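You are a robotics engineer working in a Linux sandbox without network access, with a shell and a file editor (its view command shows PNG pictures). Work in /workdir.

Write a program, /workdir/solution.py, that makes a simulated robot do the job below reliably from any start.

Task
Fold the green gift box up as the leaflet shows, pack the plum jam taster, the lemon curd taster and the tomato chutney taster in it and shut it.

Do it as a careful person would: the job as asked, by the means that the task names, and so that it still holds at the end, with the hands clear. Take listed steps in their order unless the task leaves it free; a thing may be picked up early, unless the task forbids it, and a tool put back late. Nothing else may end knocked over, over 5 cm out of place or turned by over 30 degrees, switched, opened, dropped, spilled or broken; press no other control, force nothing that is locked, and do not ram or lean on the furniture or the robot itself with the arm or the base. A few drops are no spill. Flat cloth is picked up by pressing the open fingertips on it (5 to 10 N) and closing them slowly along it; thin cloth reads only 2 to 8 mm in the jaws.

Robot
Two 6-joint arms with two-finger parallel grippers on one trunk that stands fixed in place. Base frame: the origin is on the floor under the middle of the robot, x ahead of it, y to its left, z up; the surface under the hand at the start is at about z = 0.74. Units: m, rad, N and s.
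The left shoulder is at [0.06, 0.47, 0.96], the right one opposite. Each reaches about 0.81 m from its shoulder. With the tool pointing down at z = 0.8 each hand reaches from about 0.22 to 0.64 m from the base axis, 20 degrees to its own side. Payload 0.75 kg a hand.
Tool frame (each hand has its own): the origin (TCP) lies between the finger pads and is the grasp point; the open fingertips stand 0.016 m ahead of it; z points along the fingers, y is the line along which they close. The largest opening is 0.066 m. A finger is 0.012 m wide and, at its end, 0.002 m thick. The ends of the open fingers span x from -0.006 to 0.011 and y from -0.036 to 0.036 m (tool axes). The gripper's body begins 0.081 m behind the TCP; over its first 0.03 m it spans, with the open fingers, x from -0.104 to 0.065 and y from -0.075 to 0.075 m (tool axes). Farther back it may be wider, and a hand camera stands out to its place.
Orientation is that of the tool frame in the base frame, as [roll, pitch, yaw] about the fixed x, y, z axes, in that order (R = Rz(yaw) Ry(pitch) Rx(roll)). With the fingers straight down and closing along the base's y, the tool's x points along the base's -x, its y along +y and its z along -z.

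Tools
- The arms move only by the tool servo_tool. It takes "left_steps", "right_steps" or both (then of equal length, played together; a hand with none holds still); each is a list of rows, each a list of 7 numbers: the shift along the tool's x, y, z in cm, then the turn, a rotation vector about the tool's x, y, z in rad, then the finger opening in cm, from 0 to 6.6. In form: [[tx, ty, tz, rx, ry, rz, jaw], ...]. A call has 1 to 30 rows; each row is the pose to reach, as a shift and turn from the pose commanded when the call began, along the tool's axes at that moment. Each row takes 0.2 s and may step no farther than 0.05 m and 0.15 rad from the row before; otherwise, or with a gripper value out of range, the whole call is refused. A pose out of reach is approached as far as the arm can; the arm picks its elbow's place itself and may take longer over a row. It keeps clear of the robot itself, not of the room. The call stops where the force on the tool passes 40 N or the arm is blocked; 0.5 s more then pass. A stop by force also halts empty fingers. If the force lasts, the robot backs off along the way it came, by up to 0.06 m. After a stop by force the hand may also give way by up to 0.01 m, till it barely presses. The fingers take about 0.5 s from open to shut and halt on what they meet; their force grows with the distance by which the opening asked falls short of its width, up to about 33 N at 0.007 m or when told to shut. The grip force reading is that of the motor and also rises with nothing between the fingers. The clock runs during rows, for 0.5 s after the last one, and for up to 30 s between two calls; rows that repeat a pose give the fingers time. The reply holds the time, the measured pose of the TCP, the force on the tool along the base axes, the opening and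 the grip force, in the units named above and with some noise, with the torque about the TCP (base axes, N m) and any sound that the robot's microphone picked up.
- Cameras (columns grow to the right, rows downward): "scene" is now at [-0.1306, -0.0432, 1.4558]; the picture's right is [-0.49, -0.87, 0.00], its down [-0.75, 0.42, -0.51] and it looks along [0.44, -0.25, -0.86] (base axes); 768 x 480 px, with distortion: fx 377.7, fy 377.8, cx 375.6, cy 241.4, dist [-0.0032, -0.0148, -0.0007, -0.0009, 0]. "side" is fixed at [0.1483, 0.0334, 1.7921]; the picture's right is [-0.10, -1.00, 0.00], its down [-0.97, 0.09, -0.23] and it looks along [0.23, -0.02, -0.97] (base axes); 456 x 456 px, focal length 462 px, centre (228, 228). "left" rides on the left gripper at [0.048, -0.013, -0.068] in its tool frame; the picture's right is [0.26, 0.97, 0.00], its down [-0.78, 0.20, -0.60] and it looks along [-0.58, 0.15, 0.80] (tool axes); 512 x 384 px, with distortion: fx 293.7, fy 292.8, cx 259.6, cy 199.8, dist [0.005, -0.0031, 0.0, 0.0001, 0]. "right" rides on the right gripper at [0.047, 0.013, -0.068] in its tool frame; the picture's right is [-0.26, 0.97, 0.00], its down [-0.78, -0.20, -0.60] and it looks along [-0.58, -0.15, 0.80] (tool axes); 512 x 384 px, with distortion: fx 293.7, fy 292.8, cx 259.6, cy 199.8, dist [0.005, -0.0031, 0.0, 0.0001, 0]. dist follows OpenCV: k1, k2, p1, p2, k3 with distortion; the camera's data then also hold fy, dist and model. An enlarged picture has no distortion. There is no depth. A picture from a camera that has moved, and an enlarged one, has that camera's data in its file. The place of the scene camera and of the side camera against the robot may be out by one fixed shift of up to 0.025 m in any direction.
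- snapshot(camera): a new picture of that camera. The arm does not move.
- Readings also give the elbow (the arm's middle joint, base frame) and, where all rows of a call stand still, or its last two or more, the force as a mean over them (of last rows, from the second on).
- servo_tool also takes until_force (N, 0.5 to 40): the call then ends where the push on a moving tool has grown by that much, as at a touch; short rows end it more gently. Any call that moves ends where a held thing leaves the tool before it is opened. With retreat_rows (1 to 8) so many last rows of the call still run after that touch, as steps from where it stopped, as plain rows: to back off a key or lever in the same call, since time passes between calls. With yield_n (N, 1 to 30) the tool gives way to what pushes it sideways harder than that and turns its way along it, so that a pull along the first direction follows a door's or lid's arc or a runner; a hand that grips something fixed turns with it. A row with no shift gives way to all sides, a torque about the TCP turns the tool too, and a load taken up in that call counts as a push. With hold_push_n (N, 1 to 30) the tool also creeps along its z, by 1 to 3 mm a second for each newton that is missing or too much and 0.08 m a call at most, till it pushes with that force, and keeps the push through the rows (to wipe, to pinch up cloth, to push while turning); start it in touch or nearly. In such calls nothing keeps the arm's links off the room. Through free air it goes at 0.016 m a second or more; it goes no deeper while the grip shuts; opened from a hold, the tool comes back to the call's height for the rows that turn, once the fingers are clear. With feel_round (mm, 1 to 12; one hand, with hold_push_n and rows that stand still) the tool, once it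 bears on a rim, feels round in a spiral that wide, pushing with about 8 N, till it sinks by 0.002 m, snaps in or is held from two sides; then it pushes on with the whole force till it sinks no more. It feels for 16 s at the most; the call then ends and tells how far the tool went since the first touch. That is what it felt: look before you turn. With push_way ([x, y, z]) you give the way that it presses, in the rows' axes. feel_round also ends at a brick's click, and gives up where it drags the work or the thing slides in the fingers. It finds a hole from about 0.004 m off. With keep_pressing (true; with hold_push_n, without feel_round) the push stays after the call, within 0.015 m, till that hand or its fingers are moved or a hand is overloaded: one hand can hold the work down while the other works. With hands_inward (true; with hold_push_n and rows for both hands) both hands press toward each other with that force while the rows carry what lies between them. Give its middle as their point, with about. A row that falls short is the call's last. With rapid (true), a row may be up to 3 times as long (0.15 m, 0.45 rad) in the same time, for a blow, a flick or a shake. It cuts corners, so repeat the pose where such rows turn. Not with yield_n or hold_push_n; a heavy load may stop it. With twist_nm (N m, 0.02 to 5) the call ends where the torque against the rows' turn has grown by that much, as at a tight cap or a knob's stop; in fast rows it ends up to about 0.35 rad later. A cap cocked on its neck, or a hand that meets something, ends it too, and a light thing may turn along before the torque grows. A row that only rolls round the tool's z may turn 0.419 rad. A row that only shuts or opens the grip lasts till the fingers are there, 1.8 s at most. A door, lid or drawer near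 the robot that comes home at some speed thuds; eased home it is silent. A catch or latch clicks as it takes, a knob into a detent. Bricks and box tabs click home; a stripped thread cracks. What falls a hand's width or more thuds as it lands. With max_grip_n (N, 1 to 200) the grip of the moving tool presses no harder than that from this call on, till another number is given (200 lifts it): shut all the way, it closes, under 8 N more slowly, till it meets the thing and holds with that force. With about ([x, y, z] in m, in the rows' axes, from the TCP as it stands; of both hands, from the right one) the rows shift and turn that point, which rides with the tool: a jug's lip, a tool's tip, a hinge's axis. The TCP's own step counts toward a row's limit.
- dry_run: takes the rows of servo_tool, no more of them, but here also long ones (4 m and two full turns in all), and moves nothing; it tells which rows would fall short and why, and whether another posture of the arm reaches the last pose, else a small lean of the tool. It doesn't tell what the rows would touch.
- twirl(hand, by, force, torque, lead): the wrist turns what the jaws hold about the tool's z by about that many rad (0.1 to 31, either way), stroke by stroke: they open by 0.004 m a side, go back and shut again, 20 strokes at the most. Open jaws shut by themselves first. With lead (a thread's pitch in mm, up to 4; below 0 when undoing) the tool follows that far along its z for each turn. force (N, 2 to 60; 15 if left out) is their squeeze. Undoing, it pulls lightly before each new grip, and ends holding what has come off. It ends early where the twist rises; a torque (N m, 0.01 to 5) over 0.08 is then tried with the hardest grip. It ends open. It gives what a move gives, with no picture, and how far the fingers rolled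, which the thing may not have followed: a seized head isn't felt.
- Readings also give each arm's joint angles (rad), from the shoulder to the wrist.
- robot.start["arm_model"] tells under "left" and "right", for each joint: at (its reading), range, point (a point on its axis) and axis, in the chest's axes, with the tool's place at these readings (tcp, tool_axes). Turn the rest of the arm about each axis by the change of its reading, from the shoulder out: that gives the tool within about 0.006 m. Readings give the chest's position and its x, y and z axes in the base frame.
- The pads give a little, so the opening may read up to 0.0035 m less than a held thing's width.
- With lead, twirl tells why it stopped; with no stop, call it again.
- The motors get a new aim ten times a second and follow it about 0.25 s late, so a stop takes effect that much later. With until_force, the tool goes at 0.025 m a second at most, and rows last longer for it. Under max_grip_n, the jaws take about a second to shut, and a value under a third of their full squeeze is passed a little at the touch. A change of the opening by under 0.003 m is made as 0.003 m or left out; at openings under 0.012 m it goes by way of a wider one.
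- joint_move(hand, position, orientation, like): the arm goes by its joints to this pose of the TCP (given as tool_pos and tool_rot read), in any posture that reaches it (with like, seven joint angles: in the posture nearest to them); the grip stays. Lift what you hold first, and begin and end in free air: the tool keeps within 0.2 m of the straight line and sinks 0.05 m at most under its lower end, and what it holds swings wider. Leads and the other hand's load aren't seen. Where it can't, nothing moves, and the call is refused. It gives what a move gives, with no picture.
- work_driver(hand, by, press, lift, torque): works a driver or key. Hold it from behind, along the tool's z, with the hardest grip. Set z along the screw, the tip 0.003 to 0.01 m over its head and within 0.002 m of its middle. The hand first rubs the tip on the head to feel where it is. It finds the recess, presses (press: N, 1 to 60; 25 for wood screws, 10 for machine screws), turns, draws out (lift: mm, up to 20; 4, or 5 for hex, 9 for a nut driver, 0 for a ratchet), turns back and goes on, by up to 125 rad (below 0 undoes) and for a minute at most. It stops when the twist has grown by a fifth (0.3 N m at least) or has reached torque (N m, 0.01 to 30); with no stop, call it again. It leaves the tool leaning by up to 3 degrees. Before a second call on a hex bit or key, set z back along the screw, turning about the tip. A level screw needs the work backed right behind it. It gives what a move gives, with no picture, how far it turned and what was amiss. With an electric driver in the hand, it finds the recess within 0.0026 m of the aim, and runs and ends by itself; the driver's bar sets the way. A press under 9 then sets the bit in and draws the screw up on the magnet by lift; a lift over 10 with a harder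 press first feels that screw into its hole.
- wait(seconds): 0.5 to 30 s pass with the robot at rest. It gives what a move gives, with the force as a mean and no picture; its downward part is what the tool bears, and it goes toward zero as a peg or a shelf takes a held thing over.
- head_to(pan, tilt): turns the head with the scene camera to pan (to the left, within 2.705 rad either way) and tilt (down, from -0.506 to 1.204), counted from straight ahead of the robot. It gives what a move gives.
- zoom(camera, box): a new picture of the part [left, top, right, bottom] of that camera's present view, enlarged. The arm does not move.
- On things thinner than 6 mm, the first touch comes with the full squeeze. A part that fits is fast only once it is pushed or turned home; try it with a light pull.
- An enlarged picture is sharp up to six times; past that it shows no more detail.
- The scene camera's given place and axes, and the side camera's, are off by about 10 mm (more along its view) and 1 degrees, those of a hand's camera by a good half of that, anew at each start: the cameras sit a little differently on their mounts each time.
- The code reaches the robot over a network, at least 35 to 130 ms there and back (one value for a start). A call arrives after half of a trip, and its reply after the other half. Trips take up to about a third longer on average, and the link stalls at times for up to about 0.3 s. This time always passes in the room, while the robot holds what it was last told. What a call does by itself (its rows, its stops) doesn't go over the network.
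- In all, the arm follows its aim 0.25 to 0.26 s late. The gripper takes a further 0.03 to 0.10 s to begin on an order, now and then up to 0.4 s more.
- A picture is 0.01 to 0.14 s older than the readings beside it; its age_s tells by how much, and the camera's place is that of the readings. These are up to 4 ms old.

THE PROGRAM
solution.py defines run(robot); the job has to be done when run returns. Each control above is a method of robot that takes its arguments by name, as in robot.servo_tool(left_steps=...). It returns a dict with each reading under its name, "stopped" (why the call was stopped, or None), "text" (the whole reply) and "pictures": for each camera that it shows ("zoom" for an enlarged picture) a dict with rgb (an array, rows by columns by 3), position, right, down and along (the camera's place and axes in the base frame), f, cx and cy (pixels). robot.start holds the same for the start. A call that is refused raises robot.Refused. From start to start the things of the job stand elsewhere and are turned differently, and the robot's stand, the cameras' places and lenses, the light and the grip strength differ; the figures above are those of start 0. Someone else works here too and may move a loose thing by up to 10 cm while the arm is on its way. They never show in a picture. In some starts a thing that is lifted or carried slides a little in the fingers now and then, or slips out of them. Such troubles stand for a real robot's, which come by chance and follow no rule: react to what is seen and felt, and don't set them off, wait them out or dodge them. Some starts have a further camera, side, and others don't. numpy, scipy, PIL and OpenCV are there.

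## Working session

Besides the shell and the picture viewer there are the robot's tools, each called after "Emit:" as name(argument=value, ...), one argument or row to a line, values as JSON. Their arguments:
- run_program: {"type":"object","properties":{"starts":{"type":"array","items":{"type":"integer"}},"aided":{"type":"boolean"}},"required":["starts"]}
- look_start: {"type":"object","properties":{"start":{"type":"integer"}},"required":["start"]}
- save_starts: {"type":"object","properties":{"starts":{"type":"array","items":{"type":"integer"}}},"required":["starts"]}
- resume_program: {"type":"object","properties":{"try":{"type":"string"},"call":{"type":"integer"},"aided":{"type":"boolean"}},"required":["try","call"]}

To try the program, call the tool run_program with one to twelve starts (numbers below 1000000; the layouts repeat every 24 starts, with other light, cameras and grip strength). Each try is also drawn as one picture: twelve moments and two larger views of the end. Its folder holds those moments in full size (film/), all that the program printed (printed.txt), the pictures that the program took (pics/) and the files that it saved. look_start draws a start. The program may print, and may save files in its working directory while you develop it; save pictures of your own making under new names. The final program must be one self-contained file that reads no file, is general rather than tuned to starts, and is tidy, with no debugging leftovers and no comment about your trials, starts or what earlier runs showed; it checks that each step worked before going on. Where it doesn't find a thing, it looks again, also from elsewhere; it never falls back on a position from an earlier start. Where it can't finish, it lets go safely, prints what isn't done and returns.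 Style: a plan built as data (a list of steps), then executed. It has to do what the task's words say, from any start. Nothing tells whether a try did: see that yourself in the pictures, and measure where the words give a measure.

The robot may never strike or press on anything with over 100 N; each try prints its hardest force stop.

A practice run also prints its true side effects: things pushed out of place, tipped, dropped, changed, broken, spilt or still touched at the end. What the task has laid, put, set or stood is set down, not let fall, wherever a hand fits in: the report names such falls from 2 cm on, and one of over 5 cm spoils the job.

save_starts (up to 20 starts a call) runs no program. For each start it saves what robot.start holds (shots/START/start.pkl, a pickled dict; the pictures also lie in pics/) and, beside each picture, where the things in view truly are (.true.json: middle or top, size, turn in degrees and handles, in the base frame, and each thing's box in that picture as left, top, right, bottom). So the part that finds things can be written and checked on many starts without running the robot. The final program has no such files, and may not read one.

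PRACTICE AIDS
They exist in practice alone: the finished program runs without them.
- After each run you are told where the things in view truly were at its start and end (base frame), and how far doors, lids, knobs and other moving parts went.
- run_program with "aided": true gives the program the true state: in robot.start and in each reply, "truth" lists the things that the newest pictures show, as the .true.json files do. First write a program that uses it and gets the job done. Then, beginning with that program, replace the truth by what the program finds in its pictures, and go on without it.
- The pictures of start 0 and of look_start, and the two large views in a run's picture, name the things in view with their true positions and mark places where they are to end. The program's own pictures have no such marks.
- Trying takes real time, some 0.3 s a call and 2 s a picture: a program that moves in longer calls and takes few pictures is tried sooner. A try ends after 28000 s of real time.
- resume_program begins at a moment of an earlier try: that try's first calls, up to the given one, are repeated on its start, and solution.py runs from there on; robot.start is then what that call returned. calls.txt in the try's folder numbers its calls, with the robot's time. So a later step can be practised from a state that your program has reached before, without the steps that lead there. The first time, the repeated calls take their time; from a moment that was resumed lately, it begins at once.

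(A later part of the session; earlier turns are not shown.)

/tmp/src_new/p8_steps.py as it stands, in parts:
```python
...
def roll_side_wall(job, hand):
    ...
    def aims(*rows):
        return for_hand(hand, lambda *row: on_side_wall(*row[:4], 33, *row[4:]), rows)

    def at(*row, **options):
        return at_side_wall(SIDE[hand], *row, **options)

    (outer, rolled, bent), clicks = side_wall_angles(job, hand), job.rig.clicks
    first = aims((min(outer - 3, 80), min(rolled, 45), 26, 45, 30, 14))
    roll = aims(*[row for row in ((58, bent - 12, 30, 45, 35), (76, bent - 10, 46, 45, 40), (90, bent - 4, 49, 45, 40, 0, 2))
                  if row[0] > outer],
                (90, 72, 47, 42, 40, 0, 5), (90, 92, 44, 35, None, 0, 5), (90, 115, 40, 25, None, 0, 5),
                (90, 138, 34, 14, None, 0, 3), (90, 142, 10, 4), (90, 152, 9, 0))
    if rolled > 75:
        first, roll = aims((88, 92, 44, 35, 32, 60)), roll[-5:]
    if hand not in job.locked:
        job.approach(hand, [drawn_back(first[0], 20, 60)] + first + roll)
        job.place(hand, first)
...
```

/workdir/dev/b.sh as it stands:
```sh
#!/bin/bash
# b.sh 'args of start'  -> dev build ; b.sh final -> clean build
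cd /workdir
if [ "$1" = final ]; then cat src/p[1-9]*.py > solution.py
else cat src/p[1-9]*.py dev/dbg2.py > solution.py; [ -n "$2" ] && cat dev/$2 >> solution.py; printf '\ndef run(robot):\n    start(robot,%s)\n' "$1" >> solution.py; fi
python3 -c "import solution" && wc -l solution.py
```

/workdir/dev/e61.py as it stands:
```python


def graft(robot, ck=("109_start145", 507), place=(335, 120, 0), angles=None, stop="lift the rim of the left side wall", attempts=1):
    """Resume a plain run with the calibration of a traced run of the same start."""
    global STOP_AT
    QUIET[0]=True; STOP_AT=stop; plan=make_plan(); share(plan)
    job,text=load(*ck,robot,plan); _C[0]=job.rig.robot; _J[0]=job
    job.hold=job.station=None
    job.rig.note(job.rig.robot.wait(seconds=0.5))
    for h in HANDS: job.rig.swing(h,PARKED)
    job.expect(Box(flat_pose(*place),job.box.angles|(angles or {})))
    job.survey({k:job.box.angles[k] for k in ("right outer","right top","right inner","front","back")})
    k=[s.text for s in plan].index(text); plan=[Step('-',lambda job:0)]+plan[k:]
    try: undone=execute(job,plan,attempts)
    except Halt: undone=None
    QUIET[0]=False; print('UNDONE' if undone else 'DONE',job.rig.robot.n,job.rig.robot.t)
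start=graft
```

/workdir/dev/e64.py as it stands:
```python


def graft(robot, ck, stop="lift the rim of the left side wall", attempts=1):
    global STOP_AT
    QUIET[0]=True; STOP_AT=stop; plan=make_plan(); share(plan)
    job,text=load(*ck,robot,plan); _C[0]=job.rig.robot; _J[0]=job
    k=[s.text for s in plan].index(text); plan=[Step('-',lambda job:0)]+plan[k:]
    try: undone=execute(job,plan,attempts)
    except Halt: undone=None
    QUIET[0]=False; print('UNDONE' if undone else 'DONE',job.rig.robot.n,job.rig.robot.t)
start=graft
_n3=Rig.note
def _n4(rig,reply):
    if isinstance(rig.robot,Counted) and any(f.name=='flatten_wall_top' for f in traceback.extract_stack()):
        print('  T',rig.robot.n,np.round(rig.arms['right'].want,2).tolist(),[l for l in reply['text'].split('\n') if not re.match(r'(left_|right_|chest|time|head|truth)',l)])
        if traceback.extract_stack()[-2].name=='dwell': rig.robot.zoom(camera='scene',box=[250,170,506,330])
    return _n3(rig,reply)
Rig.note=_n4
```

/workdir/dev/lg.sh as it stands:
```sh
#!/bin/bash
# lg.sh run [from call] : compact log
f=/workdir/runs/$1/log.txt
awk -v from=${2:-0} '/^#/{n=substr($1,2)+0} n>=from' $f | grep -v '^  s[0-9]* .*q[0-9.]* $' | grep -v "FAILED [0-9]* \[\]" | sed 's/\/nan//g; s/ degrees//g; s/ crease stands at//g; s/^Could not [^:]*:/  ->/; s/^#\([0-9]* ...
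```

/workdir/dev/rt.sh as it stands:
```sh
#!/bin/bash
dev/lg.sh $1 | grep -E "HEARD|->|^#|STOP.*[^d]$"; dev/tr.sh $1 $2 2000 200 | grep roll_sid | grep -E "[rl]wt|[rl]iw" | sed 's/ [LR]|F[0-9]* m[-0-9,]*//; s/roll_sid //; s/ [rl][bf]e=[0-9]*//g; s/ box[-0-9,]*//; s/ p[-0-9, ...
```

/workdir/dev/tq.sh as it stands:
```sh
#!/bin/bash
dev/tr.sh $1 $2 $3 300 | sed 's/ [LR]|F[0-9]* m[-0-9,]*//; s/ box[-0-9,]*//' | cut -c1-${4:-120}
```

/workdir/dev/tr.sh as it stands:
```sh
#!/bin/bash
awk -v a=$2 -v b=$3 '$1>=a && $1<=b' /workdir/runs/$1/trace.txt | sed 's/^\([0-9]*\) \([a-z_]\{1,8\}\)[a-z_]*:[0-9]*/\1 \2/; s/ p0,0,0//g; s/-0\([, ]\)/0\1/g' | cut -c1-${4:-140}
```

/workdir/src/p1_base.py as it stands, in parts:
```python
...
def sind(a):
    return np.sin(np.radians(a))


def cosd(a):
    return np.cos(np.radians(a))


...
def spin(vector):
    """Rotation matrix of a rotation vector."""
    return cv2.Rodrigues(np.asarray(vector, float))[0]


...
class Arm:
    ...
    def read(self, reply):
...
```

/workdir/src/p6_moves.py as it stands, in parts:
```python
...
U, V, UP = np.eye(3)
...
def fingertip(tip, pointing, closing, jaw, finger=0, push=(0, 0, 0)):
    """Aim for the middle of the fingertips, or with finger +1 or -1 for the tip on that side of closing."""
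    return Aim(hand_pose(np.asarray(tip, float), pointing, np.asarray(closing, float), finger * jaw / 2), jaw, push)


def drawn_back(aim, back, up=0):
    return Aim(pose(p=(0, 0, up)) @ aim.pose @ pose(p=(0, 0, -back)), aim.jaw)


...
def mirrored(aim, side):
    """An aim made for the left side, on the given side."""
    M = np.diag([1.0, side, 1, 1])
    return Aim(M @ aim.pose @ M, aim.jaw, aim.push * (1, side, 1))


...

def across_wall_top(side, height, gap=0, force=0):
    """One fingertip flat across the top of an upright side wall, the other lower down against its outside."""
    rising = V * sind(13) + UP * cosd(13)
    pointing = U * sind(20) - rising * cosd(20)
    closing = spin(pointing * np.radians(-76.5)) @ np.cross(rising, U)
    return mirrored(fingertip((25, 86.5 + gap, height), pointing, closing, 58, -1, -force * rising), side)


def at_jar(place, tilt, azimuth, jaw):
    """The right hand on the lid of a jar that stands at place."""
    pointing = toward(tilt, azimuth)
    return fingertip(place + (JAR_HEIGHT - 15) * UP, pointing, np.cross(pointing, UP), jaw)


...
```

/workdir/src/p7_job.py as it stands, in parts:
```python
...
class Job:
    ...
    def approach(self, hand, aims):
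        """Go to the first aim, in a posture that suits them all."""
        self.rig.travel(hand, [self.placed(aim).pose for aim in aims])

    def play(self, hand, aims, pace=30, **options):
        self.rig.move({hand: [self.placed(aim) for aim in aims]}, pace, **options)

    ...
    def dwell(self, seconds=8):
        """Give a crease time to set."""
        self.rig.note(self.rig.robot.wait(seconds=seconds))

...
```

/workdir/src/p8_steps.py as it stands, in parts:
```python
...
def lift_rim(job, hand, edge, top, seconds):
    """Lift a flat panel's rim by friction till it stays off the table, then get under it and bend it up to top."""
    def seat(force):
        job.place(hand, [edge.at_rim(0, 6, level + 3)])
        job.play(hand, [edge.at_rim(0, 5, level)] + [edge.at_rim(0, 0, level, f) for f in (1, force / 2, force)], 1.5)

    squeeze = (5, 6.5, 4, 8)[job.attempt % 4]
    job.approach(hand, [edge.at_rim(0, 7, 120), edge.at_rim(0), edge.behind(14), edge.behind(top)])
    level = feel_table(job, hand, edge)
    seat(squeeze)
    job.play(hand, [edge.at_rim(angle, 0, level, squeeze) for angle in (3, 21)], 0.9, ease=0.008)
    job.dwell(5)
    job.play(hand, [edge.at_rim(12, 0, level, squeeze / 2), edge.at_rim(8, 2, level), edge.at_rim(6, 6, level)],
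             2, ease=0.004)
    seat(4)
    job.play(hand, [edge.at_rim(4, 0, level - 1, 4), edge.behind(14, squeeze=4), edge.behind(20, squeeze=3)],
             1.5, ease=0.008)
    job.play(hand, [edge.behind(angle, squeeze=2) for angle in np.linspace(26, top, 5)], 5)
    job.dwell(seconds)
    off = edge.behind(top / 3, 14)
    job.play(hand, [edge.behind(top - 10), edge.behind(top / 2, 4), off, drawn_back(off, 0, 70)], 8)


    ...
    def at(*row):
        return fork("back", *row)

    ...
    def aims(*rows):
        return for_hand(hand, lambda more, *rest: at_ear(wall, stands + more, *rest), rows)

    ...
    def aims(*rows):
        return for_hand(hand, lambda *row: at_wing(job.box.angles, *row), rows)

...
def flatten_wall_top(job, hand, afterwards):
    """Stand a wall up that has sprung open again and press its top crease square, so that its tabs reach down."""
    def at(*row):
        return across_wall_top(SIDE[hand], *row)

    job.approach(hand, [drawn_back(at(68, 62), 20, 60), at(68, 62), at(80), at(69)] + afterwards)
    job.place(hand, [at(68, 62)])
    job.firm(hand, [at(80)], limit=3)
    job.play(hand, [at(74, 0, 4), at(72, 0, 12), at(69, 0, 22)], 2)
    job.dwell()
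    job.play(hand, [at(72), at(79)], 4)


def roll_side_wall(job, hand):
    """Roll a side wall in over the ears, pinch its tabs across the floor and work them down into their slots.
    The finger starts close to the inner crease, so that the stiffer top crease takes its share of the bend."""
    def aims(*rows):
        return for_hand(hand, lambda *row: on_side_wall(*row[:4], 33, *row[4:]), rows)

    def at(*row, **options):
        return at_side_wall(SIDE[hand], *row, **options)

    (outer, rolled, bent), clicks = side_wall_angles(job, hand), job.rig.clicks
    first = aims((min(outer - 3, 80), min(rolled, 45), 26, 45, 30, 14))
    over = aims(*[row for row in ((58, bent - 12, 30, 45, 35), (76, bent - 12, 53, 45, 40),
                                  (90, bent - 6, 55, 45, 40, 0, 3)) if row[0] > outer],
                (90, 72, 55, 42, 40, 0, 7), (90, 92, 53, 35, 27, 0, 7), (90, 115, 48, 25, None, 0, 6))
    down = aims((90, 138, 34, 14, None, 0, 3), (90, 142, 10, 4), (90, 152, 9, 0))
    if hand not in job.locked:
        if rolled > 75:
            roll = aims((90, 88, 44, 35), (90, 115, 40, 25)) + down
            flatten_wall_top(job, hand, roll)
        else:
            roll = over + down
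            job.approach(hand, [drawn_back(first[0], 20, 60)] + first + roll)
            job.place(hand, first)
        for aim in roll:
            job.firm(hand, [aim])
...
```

View /workdir/dev/j.png

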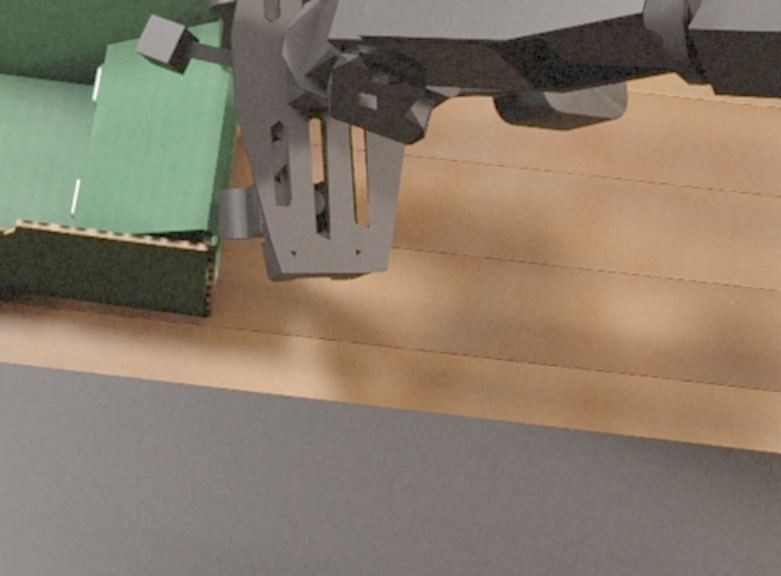

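```bash
cd /workdir && python3 - <<'E'
p='src/p6_moves.py'; s=open(p).read()
a=s.index('def across_wall_top'); b=s.index('def at_jar(place')
s=s[:a]+'''def across_wall_top(side, height, gap=0, force=0, clear=0):
    """One fingertip flat across the top of an upright side wall, the other lower down and that clear of its outside."""
    rising = V * sind(13) + UP * cosd(13)
    pointing = U * sind(20) - rising * cosd(20)
    closing = spin(pointing * (clear / 58 - np.radians(76.5))) @ np.cross(rising, U)
    return mirrored(fingertip((25, 88.5 + gap, height), pointing, closing, 58, -1, -force * rising), side)


'''+s[b:]
open(p,'w').write(s)
p='src/p8_steps.py'; s=open(p).read()
s=s.replace('''    job.play(hand, [at(74, 0, 4), at(72, 0, 12), at(69, 0, 22)], 2)
    job.dwell()
    job.play(hand, [at(72), at(79)], 4)
''','''    job.play(hand, [at(73, 0, 3), at(72, 0, 6), at(72, 0, 8, 10), at(70, -2, 16, 12), at(67, -3, 22, 12)], 2)
    job.dwell()
    job.play(hand, [at(70, -1, 6, 8), at(71, 0, 3), at(79)], 4)
''')
open(p,'w').write(s)
t=open('dev/e64.py').read(); open('dev/e64.py','w').write(t[:t.index('_n3=')])
E
dev/b.sh 'ck=("115_start145",615)' e64.py
```

```text
2367 solution.py
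```

Emit:
resume_program(
  try="115_start145",
  call=665,
  aided=true,
)

```text
start 145: the program ran to its end; ended at 1177 s after 84 calls; force stops 0; side effects: none; picture: runs/121_start145/film.png
truly, at the start (base frame, m): green gift box middle [0.363, 0.147, 0.741], turned -58.0 degrees; plum jam taster middle [0.5, -0.157, 0.764], turned 157.0 degrees; green gift box inside top [0.367, 0.149, 0.743], turned -58.0 degrees; lemon curd taster middle [0.475, -0.215, 0.764], turned 157.0 degrees; tomato chutney taster middle [0.45, -0.273, 0.764], turned 157.0 degrees; green gift box front wall middle [0.288, 0.101, 0.741], turned to 0.0 degrees (shut 90.0, open 0.0); green gift box right front ear middle [0.349, 0.003, 0.741], turned to -0.0 degrees (shut 90.0, open 0.0); taster tray middle [0.475, -0.215, 0.746], turned 157.0 degrees; green gift box right outer wall middle [0.429, 0.04, 0.741], turned to -0.0 degrees (shut 90.0, open 0.0); green gift box left front ear middle [0.228, 0.199, 0.741], turned to -0.0 degrees (shut 90.0, open 0.0); green gift box back wall middle [0.439, 0.194, 0.741], turned to -0.0 degrees (shut 90.0, open 0.0); green gift box right wall top middle [0.448, 0.009, 0.741], turned to 0.0 degrees (shut 90.0, open 0.0); green gift box left outer wall middle [0.297, 0.254, 0.741], turned to -0.0 degrees (shut 90.0, open 0.0); green gift box right back ear middle [0.498, 0.095, 0.741], turned to 0.0 degrees (shut 90.0, open 0.0); green gift box right inner wall middle [0.466, -0.021, 0.741], turned to 0.0 degrees (shut 90.0, open 0.0); green gift box left wall top middle [0.278, 0.285, 0.741], turned to 0.0 degrees (shut 90.0, open 0.0)
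truly, at the end (base frame, m): green gift box middle [0.315, 0.126, 0.741], turned -91.0 degrees; plum jam taster middle [0.5, -0.157, 0.764], turned 157.0 degrees; green gift box inside top [0.319, 0.126, 0.743], turned -91.0 degrees; lemon curd taster middle [0.475, -0.215, 0.764], turned 157.0 degrees; tomato chutney taster middle [0.45, -0.273, 0.764], turned 157.0 degrees; green gift box left lid wing middle [0.401, 0.231, 0.858], turned to 1.2 degrees (shut 90.0, open 0.0); green gift box left inner wall middle [0.317, 0.323, 0.743], turned to 0.0 degrees (shut 90.0, open 0.0); green gift box left wall top middle [0.317, 0.288, 0.742], turned to 0.7 degrees (shut 90.0, open 0.0); green gift box left back ear middle [0.356, 0.216, 0.778], turned to 89.2 degrees (shut 90.0, open 0.0); green gift box left outer wall middle [0.316, 0.252, 0.742], turned to 0.5 degrees (shut 90.0, open 0.0); green gift box left front ear middle [0.283, 0.215, 0.774], turned to 92.5 degrees (shut 90.0, open 0.0); green gift box tuck flap middle [0.419, 0.125, 0.939], turned to -0.0 degrees (shut 90.0, open 0.0); green gift box lid middle [0.4, 0.125, 0.858], turned to 1.3 degrees (shut 90.0, open 0.0)
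truly, parts that move: green gift box front wall turns from 90 (shut) to 0 (open) degrees: 0 at the start, 0 to 88.2 on the way, 87.9 at the end; green gift box right front ear turns from 90 (shut) to 0 (open) degrees: -0 at the start, -0 to 105 on the way, 89.9 at the end; green gift box right outer wall turns from 90 (shut) to 0 (open) degrees: -0 at the start, -0 to 90.9 on the way, 51.3 at the end; green gift box left front ear turns from 90 (shut) to 0 (open) degrees: -0 at the start, -0 to 92.6 on the way, 92.5 at the end; green gift box back wall turns from 90 (shut) to 0 (open) degrees: -0 at the start, -0 to 81.3 on the way, 75.6 at the end; green gift box right wall top turns from 90 (shut) to 0 (open) degrees: 0 at the start, 0 to 65.4 on the way, 34.8 at the end; green gift box left outer wall turns from 90 (shut) to 0 (open) degrees: -0 at the start, -0 to 0.5 on the way, 0.5 at the end; green gift box right back ear turns from 90 (shut) to 0 (open) degrees: 0 at the start, 0 to 96.9 on the way, 86.8 at the end
UNDONE 699 1176.6
```

```bash
cd /workdir; d=$(ls runs | sort -V | tail -1); echo $d; dev/lg.sh $d | grep -E "HEARD|->|out of reach"; dev/tr.sh $d 629 680 200 | grep -E "roll_sid|flatten" | sed 's/ [LR]|F[0-9]* m[-0-9,]*//; s/roll_sid //; s/ [rl][bf]e=[0-9]*//g' | grep -E "flatten|rwt|riw" | head -20
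```

```text
121_start145
  -> right outer 49, right top 89, right inner 27.
629 flatten_ R[-1,-155,57] m-1.0,0.1,0.3 F0,1,1 w58 box-10,4,2,0
630 flatten_ R[-1,-155,57] m0.4,1.1,0.1 F-1,0,1 w58 box-10,4,2,0
631 flatten_ R[-1,-155,57] m0.6,-2.1,-0.7 F1,4,-1 w58 box-10,4,2,0
632 flatten_ R[-1,-155,57] m1.3,1.7,1.6 F-1,-2,-1 w58 box-10,4,2,0
633 flatten_ R[-1,-93,69] m0.1,-2.5,-1.5 F-1,-6,2 w58 box-11,5,2,-1 riw=78 row=88
634 flatten_ R[-1,-93,69] m-0.1,-0.4,-1.3 p0,1,0 F-2,-5,1 w58 box-11,5,2,-1 row=90
635 flatten_ R[0,-96,55] m-1.1,0.5,2.0 p0,5,-21 F-2,-9,21 w59 box-12,5,1,-1 rwt=60
636 flatten_ R[0,-96,55] m-1.0,0.9,2.0 p0,5,-21 F0,-7,21 w59 box-12,5,1,-1 rwt=65 riw=62
637 flatten_ R[-1,-93,68] m-0.7,-0.1,-1.0 F1,-1,-1 w58 box-12,6,2,-1 rwt=37 riw=66
640 R[5,-81,56] m1.5,-0.9,0.0 F-2,-5,2 w29 box-12,6,1,-1 rwt=39 riw=85
641 R[5,-81,46] m1.9,-5.9,-3.8 p0,-2,-2 F-1,-3,2 w30 box-12,6,2,-1 rwt=47 riw=108
642 R[5,-81,46] m1.5,-4.2,-3.3 p1,0,-2 F0,-1,2 w29 box-12,6,2,-1 riw=104
643 R[5,-81,46] m1.2,-2.0,-2.1 p1,1,-1 F-1,-4,2 w29 box-12,6,2,-1 riw=100
644 R[5,-81,46] m0.7,1.0,-0.1 p0,1,0 F-1,-5,1 w26 box-12,6,2,-1 rwt=45
646 R[5,-78,23] m-0.4,0.9,-0.4 F-2,-5,1 w34 box-12,6,1,-1 rwt=47 riw=108
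647 R[5,-81,18] m-0.4,1.9,2.1 F1,5,0 w27 box-12,6,2,-1 riw=114
648 R[5,-84,18] m0.1,1.8,2.1 F2,6,-1 w19 box-12,6,2,-1 riw=121 row=90
652 R[5,-87,18] m0.9,1.0,2.5 F1,6,0 w10 box-11,6,2,-1 t1 rwt=54 riw=124
653 R[5,-89,18] m1.6,2.4,2.5 F3,8,0 w8 box-11,6,3,-1 t1 rwt=57 riw=122
656 R[5,-90,16] m1.7,3.0,4.3 p0,0,-4 F1,2,9 w8 box-11,6,3,-1 t1 l=8 rwt=59
```

```bash
cd /workdir && cp old/src_run108/p6_moves.py old/src_run108/p8_steps.py src/ && python3 - <<'E'
p='src/p8_steps.py'; s=open(p).read()
old=s[s.index('    roll = aims(*[row for row in ((58'):s.index('    if hand not in job.locked:\n        job.approach(hand, [drawn_back(first[0], 20, 60)]')]
new='''    over = aims(*[row for row in ((58, bent - 12, 30, 45, 35), (76, bent - 12, 54, 45, 40),
                                  (90, bent - 6, 56, 45, 40, 0, 3)) if row[0] > outer],
                (90, 72, 56, 42, 40, 0, 7), (90, 92, 54, 35, 27, 0, 7), (90, 115, 48, 25, None, 0, 6))
    if rolled > 75:
        first = aims((88, 92, 44, 35, 32, 60))
        over = aims((90, 92, 44, 35, None, 0, 5), (90, 115, 40, 25, None, 0, 5))
    roll = over + aims((90, 138, 34, 14, None, 0, 3), (90, 142, 10, 4), (90, 152, 9, 0))
'''
s=s.replace(old,new)
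s=s.replace('squeeze = (5, 6.5, 4, 8)[job.attempt % 4]','squeeze, lift = ((5, 21), (6.5, 24), (5, 27), (8, 24))[job.attempt % 4]').replace('for angle in (3, 21)], 0.9','for angle in (3, lift)], 0.9')
open(p,'w').write(s)
E
diff -r old/src_run108 src; dev/b.sh 'angles={"right outer":40,"right top":10,"right inner":22}' e61.py
```

```text
diff -r old/src_run108/p8_steps.py src/p8_steps.py
29c29
<     squeeze = (5, 6.5, 4, 8)[job.attempt % 4]
---
>     squeeze, lift = ((5, 21), (6.5, 24), (5, 27), (8, 24))[job.attempt % 4]
33c33
<     job.play(hand, [edge.at_rim(angle, 0, level, squeeze) for angle in (3, 21)], 0.9, ease=0.008)
---
>     job.play(hand, [edge.at_rim(angle, 0, level, squeeze) for angle in (3, lift)], 0.9, ease=0.008)
197,200c197,199
<     roll = aims(*[row for row in ((58, bent - 12, 30, 45, 35), (76, bent - 10, 46, 45, 40),
<                                   (90, bent - 4, 49, 45, 40, 0, 2)) if row[0] > outer],
<                 (90, 72, 47, 42, 40, 0, 5), (90, 92, 44, 35, None, 0, 5), (90, 115, 40, 25, None, 0, 5),
<                 (90, 138, 34, 14, None, 0, 3), (90, 142, 10, 4), (90, 152, 9, 0))
---
>     over = aims(*[row for row in ((58, bent - 12, 30, 45, 35), (76, bent - 12, 54, 45, 40),
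>                                   (90, bent - 6, 56, 45, 40, 0, 3)) if row[0] > outer],
>                 (90, 72, 56, 42, 40, 0, 7), (90, 92, 54, 35, 27, 0, 7), (90, 115, 48, 25, None, 0, 6))
202c201,203
<         first, roll = aims((88, 92, 44, 35, 32, 60)), roll[-5:]
---
>         first = aims((88, 92, 44, 35, 32, 60))
>         over = aims((90, 92, 44, 35, None, 0, 5), (90, 115, 40, 25, None, 0, 5))
>     roll = over + aims((90, 138, 34, 14, None, 0, 3), (90, 142, 10, 4), (90, 152, 9, 0))
2350 solution.py
```

Emit:
resume_program(
  try="108_start145",
  call=557,
  aided=true,
)

```text
start 145: the program ran to its end; ended at 994 s after 73 calls; force stops 0; side effects: gift lid is still touched; picture: runs/122_start145/film.png
truly, at the start (base frame, m): green gift box middle [0.363, 0.147, 0.741], turned -58.0 degrees; plum jam taster middle [0.5, -0.157, 0.764], turned 157.0 degrees; green gift box inside top [0.367, 0.149, 0.743], turned -58.0 degrees; lemon curd taster middle [0.475, -0.215, 0.764], turned 157.0 degrees; tomato chutney taster middle [0.45, -0.273, 0.764], turned 157.0 degrees; green gift box front wall middle [0.288, 0.101, 0.741], turned to 0.0 degrees (shut 90.0, open 0.0); green gift box right front ear middle [0.349, 0.003, 0.741], turned to -0.0 degrees (shut 90.0, open 0.0); taster tray middle [0.475, -0.215, 0.746], turned 157.0 degrees; green gift box right outer wall middle [0.429, 0.04, 0.741], turned to -0.0 degrees (shut 90.0, open 0.0); green gift box left front ear middle [0.228, 0.199, 0.741], turned to -0.0 degrees (shut 90.0, open 0.0); green gift box back wall middle [0.439, 0.194, 0.741], turned to -0.0 degrees (shut 90.0, open 0.0); green gift box right wall top middle [0.448, 0.009, 0.741], turned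 to 0.0 degrees (shut 90.0, open 0.0); green gift box left outer wall middle [0.297, 0.254, 0.741], turned to -0.0 degrees (shut 90.0, open 0.0); green gift box right back ear middle [0.498, 0.095, 0.741], turned to 0.0 degrees (shut 90.0, open 0.0); green gift box right inner wall middle [0.466, -0.021, 0.741], turned to 0.0 degrees (shut 90.0, open 0.0); green gift box left wall top middle [0.278, 0.285, 0.741], turned to 0.0 degrees (shut 90.0, open 0.0)
truly, at the end (base frame, m): green gift box middle [0.33, 0.129, 0.742], turned -89.0 degrees; plum jam taster middle [0.5, -0.157, 0.764], turned 157.0 degrees; green gift box inside top [0.334, 0.129, 0.743], turned -89.0 degrees; lemon curd taster middle [0.475, -0.215, 0.764], turned 157.0 degrees; tomato chutney taster middle [0.45, -0.273, 0.764], turned 157.0 degrees; green gift box left lid wing middle [0.389, 0.235, 0.862], turned to 1.2 degrees (shut 90.0, open 0.0); green gift box left back ear middle [0.362, 0.219, 0.774], turned to 89.2 degrees (shut 90.0, open 0.0); green gift box lid middle [0.391, 0.129, 0.861], turned to 1.2 degrees (shut 90.0, open 0.0); green gift box back wall middle [0.388, 0.129, 0.774], turned to 87.5 degrees (shut 90.0, open 0.0); green gift box left front ear middle [0.297, 0.217, 0.773], turned to 92.6 degrees (shut 90.0, open 0.0); green gift box left outer wall middle [0.329, 0.255, 0.742], turned to 0.2 degrees (shut 90.0, open 0.0); green gift box tuck flap middle [0.393, 0.13, 0.945], turned to -0.0 degrees (shut 90.0, open 0.0); green gift box left wall top middle [0.328, 0.291, 0.742], turned to 0.7 degrees (shut 90.0, open 0.0); green gift box front wall middle [0.272, 0.128, 0.774], turned to 88.1 degrees (shut 90.0, open 0.0); green gift box left inner wall middle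 [0.328, 0.326, 0.742], turned to 0.0 degrees (shut 90.0, open 0.0); green gift box right wall top middle [0.331, 0.039, 0.806], turned to 93.6 degrees (shut 90.0, open 0.0)
truly, parts that move: green gift box front wall turns from 90 (shut) to 0 (open) degrees: 0 at the start, 0 to 88.3 on the way, 88.1 at the end; green gift box right front ear turns from 90 (shut) to 0 (open) degrees: -0 at the start, -0 to 108.3 on the way, 89.5 at the end; green gift box right outer wall turns from 90 (shut) to 0 (open) degrees: -0 at the start, -0 to 91 on the way, 89.6 at the end; green gift box left front ear turns from 90 (shut) to 0 (open) degrees: -0 at the start, -0 to 92.7 on the way, 92.6 at the end; green gift box back wall turns from 90 (shut) to 0 (open) degrees: -0 at the start, -0 to 87.5 on the way, 87.5 at the end; green gift box right wall top turns from 90 (shut) to 0 (open) degrees: 0 at the start, 0 to 98.3 on the way, 93.6 at the end; green gift box left outer wall turns from 90 (shut) to 0 (open) degrees: -0 at the start, -0 to 0.2 on the way, 0.2 at the end; green gift box right back ear turns from 90 (shut) to 0 (open) degrees: 0 at the start, 0 to 101.8 on the way, 89.5 at the end
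DONE 580 993.8
```

```bash
cd /workdir; d=$(ls runs | sort -V | tail -1); echo $d; dev/rt.sh $d 500 16; python3 - <<'E'
t=open('/workdir/dev/e64.py').read().replace("    try: undone=execute","    plan[1].failures=first\n    try: undone=execute").replace("attempts=1):","attempts=1,first=0):")
open('/workdir/dev/e65.py','w').write(t)
E
dev/b.sh 'ck=("109_start169",432),attempts=4,first=2' e65.py
```

```text
122_start145
#511 -
#511 roll right side wall in
  HEARD 568 click, click
526 R[-26,-624,304] m21.0,421.2,-169.1 F1,0,3 w29 riw=33
529 R[5,-134,80] m1.0,-1.4,-2.2 F-1,-4,2 w35 riw=35 rwt=2 row=66
537 R[5,-102,61] m-2.1,-2.2,-1.5 F-4,-13,9 w41 riw=38 rwt=26 row=91
538 R[5,-102,61] m-1.7,-0.6,-2.2 F-5,-11,6 w40 rwt=35
539 R[5,-102,61] m-1.1,1.3,-0.4 F-2,-7,6 w41 rwt=32
540 R[5,-101,61] m-1.1,2.0,0.1 F2,-1,6 w40 riw=53 rwt=34
543 R[5,-92,65] m-0.9,-1.6,-0.1 F-3,-4,8 w28 riw=58 rwt=41
544 R[5,-85,61] m1.0,-5.6,-2.7 F-3,-2,7 w23 rwt=75 row=86
545 R[5,-85,61] m1.6,-3.5,-3.7 F-1,-2,4 w23 riw=55
547 R[5,-85,61] m1.6,-1.6,-2.6 F-1,-1,1 w23 rwt=70 row=88
548 R[5,-81,46] m3.0,-4.7,-0.5 F-3,-3,4 w29 riw=61 rwt=86
549 R[5,-81,46] m2.1,-2.0,-1.1 F0,0,3 w29 riw=57
554 R[5,-78,23] m0.1,0.5,2.8 F0,-3,2 w35 rwt=95
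557 R[5,-78,23] m-1.5,0.1,-2.6 F0,-2,2 w35 rwt=98
558 R[5,-81,18] m-0.3,1.6,2.2 F0,5,0 w27 riw=62 row=90
559 R[5,-84,18] m-0.2,1.5,3.0 F0,3,0 w21 riw=80 rwt=86
2345 solution.py
```

Emit:
resume_program(
  try="109_start169",
  call=432,
  aided=true,
)

```text
start 169: the program crashed; ended at 679 s after 0 calls; force stops 0; side effects: gift is still touched; picture: runs/123_start169/film.png
truly, at the start (base frame, m): green gift box middle [0.363, 0.147, 0.741], turned -58.0 degrees; plum jam taster middle [0.5, -0.157, 0.764], turned 157.0 degrees; green gift box inside top [0.367, 0.149, 0.743], turned -58.0 degrees; lemon curd taster middle [0.475, -0.215, 0.764], turned 157.0 degrees; tomato chutney taster middle [0.45, -0.273, 0.764], turned 157.0 degrees; taster tray middle [0.475, -0.215, 0.746], turned 157.0 degrees; green gift box front wall middle [0.288, 0.101, 0.741], turned to 0.0 degrees (shut 90.0, open 0.0); green gift box right front ear middle [0.349, 0.003, 0.741], turned to -0.0 degrees (shut 90.0, open 0.0); green gift box left front ear middle [0.228, 0.199, 0.741], turned to -0.0 degrees (shut 90.0, open 0.0); green gift box right inner wall middle [0.466, -0.021, 0.741], turned to 0.0 degrees (shut 90.0, open 0.0); green gift box right outer wall middle [0.429, 0.04, 0.741], turned to -0.0 degrees (shut 90.0, open 0.0); green gift box left outer wall middle [0.297, 0.255, 0.741], turned to -0.0 degrees (shut 90.0, open 0.0); green gift box right wall top middle [0.448, 0.009, 0.741], turned to 0.0 degrees (shut 90.0, open 0.0); green gift box back wall middle [0.439, 0.194, 0.741], turned to -0.0 degrees (shut 90.0, open 0.0); green gift box left wall top middle [0.278, 0.285, 0.741], turned to 0.0 degrees (shut 90.0, open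 0.0); green gift box right back ear middle [0.498, 0.095, 0.741], turned to 0.0 degrees (shut 90.0, open 0.0)
truly, at the end (base frame, m): green gift box middle [0.355, 0.228, 0.741], turned -99.0 degrees; plum jam taster middle [0.5, -0.157, 0.764], turned 157.0 degrees; green gift box inside top [0.358, 0.227, 0.743], turned -99.0 degrees; lemon curd taster middle [0.475, -0.215, 0.764], turned 157.0 degrees; tomato chutney taster middle [0.45, -0.273, 0.764], turned 157.0 degrees; green gift box left front ear middle [0.331, 0.32, 0.777], turned to 95.0 degrees (shut 90.0, open 0.0); green gift box front wall middle [0.293, 0.238, 0.773], turned to 79.6 degrees (shut 90.0, open 0.0); green gift box left back ear middle [0.407, 0.31, 0.778], turned to 93.2 degrees (shut 90.0, open 0.0); green gift box back wall middle [0.418, 0.218, 0.773], turned to 75.5 degrees (shut 90.0, open 0.0); green gift box left outer wall middle [0.374, 0.353, 0.742], turned to 0.0 degrees (shut 90.0, open 0.0); green gift box left wall top middle [0.379, 0.388, 0.742], turned to 0.9 degrees (shut 90.0, open 0.0); green gift box right front ear middle [0.304, 0.145, 0.777], turned to 89.4 degrees (shut 90.0, open 0.0); green gift box right back ear middle [0.38, 0.131, 0.778], turned to 85.8 degrees (shut 90.0, open 0.0); green gift box lid middle [0.441, 0.215, 0.857], turned to -1.0 degrees (shut 90.0, open 0.0); green gift box left lid wing middle [0.457, 0.32, 0.858], turned to 1.3 degrees (shut 90.0, open 0.0); green gift box right outer wall middle [0.335, 0.104, 0.742], turned to 0.2 degrees (shut 90.0, open 0.0)
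truly, parts that move: green gift box front wall turns from 90 (shut) to 0 (open) degrees: 0 at the start, 0 to 145.8 on the way, 79.6 at the end; green gift box right front ear turns from 90 (shut) to 0 (open) degrees: -0 at the start, -26 to 158 on the way, 89.4 at the end; green gift box left front ear turns from 90 (shut) to 0 (open) degrees: -0 at the start, -26.3 to 160.2 on the way, 95 at the end; green gift box right inner wall turns from 90 (shut) to 0 (open) degrees: 0 at the start, -0.2 to 0 on the way, -0.2 at the end; green gift box right outer wall turns from 90 (shut) to 0 (open) degrees: -0 at the start, -0 to 0.9 on the way, 0.2 at the end; green gift box left outer wall turns from 90 (shut) to 0 (open) degrees: -0 at the start, -0 to 3 on the way, 0 at the end; green gift box right wall top turns from 90 (shut) to 0 (open) degrees: 0 at the start, 0 to 0.2 on the way, 0 at the end; green gift box back wall turns from 90 (shut) to 0 (open) degrees: -0 at the start, -0 to 132.6 on the way, 75.5 at the end
Traceback (most recent call last):
  File "solution.py", line 2345, in run
    start(robot,ck=("109_start169",432),attempts=4,first=2)
    ~~~~~^^^^^^^^^^^^^^^^^^^^^^^^^^^^^^^^^^^^^^^^^^^^^^^^^^
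  File "solution.py", line 2339, in graft
    try: undone=execute(job,plan,attempts)
                ~~~~~~~^^^^^^^^^^^^^^^^^^^
  File "solution.py", line 2167, in execute
    plan[index].perform(job)
    ~~~~~~~~~~~~~~~~~~~^^^^^
  File "solution.py", line 2272, in _perform2
    try: _perform(step,job)
         ~~~~~~~~^^^^^^^^^^
  File "solution.py", line 2077, in perform
    self.station.bring(job)
    ~~~~~~~~~~~~~~~~~~^^^^^
  File "solution.py", line 1568, in bring
    distance, turn = apart(job.box.pose, self.place)
                     ~~~~~^^^^^^^^^^^^^^^^^^^^^^^^^^
  File "solution.py", line 77, in apart
    return norm(A[:3, 3] - B[:3, 3]), norm(rotvec(A[:3, :3].T @ B[:3, :3]))
                           ~^^^^^^^
TypeError: 'NoneType' object is not subscriptable
```

```bash
cd /workdir; d=$(ls runs | sort -V | tail -1); echo $d; dev/lg.sh $d | grep -E "HEARD|->|^#"; dev/tq.sh $d 432 700 110 | grep -E "rwt|riw" | sed 's/ p[-0-9,]* / /; s/ r[bf]e=[0-9]*//g' | head -26
```

```text
123_start169
#432 -
#432 lift rim of right side wall (try 3)awk: fatal: cannot open file `/workdir/runs/123_start169/trace.txt' for reading: No such file or directory
```

```bash
cd /workdir && ls && cat dev/b.sh && cat dev/e65.py && diff -r src old/src_run108; md5sum old/final_run108.py solution.py
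```

```text
dev
old
pics
runs
shots
solution.py
src
start0
#!/bin/bash
# b.sh 'args of start'  -> dev build ; b.sh final -> clean build
cd /workdir
if [ "$1" = final ]; then cat src/p[1-9]*.py > solution.py
else cat src/p[1-9]*.py dev/dbg2.py > solution.py; [ -n "$2" ] && cat dev/$2 >> solution.py; printf '\ndef run(robot):\n    start(robot,%s)\n' "$1" >> solution.py; fi
python3 -c "import solution" && wc -l solution.py


def graft(robot, ck, stop="lift the rim of the left side wall", attempts=1,first=0):
    global STOP_AT
    QUIET[0]=True; STOP_AT=stop; plan=make_plan(); share(plan)
    job,text=load(*ck,robot,plan); _C[0]=job.rig.robot; _J[0]=job
    k=[s.text for s in plan].index(text); plan=[Step('-',lambda job:0)]+plan[k:]
    plan[1].failures=first
    try: undone=execute(job,plan,attempts)
    except Halt: undone=None
    QUIET[0]=False; print('UNDONE' if undone else 'DONE',job.rig.robot.n,job.rig.robot.t)
start=graft
diff -r src/p8_steps.py old/src_run108/p8_steps.py
29c29
<     squeeze, lift = ((5, 21), (6.5, 24), (5, 27), (8, 24))[job.attempt % 4]
---
>     squeeze = (5, 6.5, 4, 8)[job.attempt % 4]
33c33
<     job.play(hand, [edge.at_rim(angle, 0, level, squeeze) for angle in (3, lift)], 0.9, ease=0.008)
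---
>     job.play(hand, [edge.at_rim(angle, 0, level, squeeze) for angle in (3, 21)], 0.9, ease=0.008)
197,199c197,200
<     over = aims(*[row for row in ((58, bent - 12, 30, 45, 35), (76, bent - 12, 54, 45, 40),
<                                   (90, bent - 6, 56, 45, 40, 0, 3)) if row[0] > outer],
<                 (90, 72, 56, 42, 40, 0, 7), (90, 92, 54, 35, 27, 0, 7), (90, 115, 48, 25, None, 0, 6))
---
>     roll = aims(*[row for row in ((58, bent - 12, 30, 45, 35), (76, bent - 10, 46, 45, 40),
>                                   (90, bent - 4, 49, 45, 40, 0, 2)) if row[0] > outer],
>                 (90, 72, 47, 42, 40, 0, 5), (90, 92, 44, 35, None, 0, 5), (90, 115, 40, 25, None, 0, 5),
>                 (90, 138, 34, 14, None, 0, 3), (90, 142, 10, 4), (90, 152, 9, 0))
201,203c202
<         first = aims((88, 92, 44, 35, 32, 60))
<         over = aims((90, 92, 44, 35, None, 0, 5), (90, 115, 40, 25, None, 0, 5))
<     roll = over + aims((90, 138, 34, 14, None, 0, 3), (90, 142, 10, 4), (90, 152, 9, 0))
---
>         first, roll = aims((88, 92, 44, 35, 32, 60)), roll[-5:]
a20a902ec71ea416c757fc47fc3e2dad  old/final_run108.py
ca05da5c0455c7511893a25d9f77e649  solution.py
```

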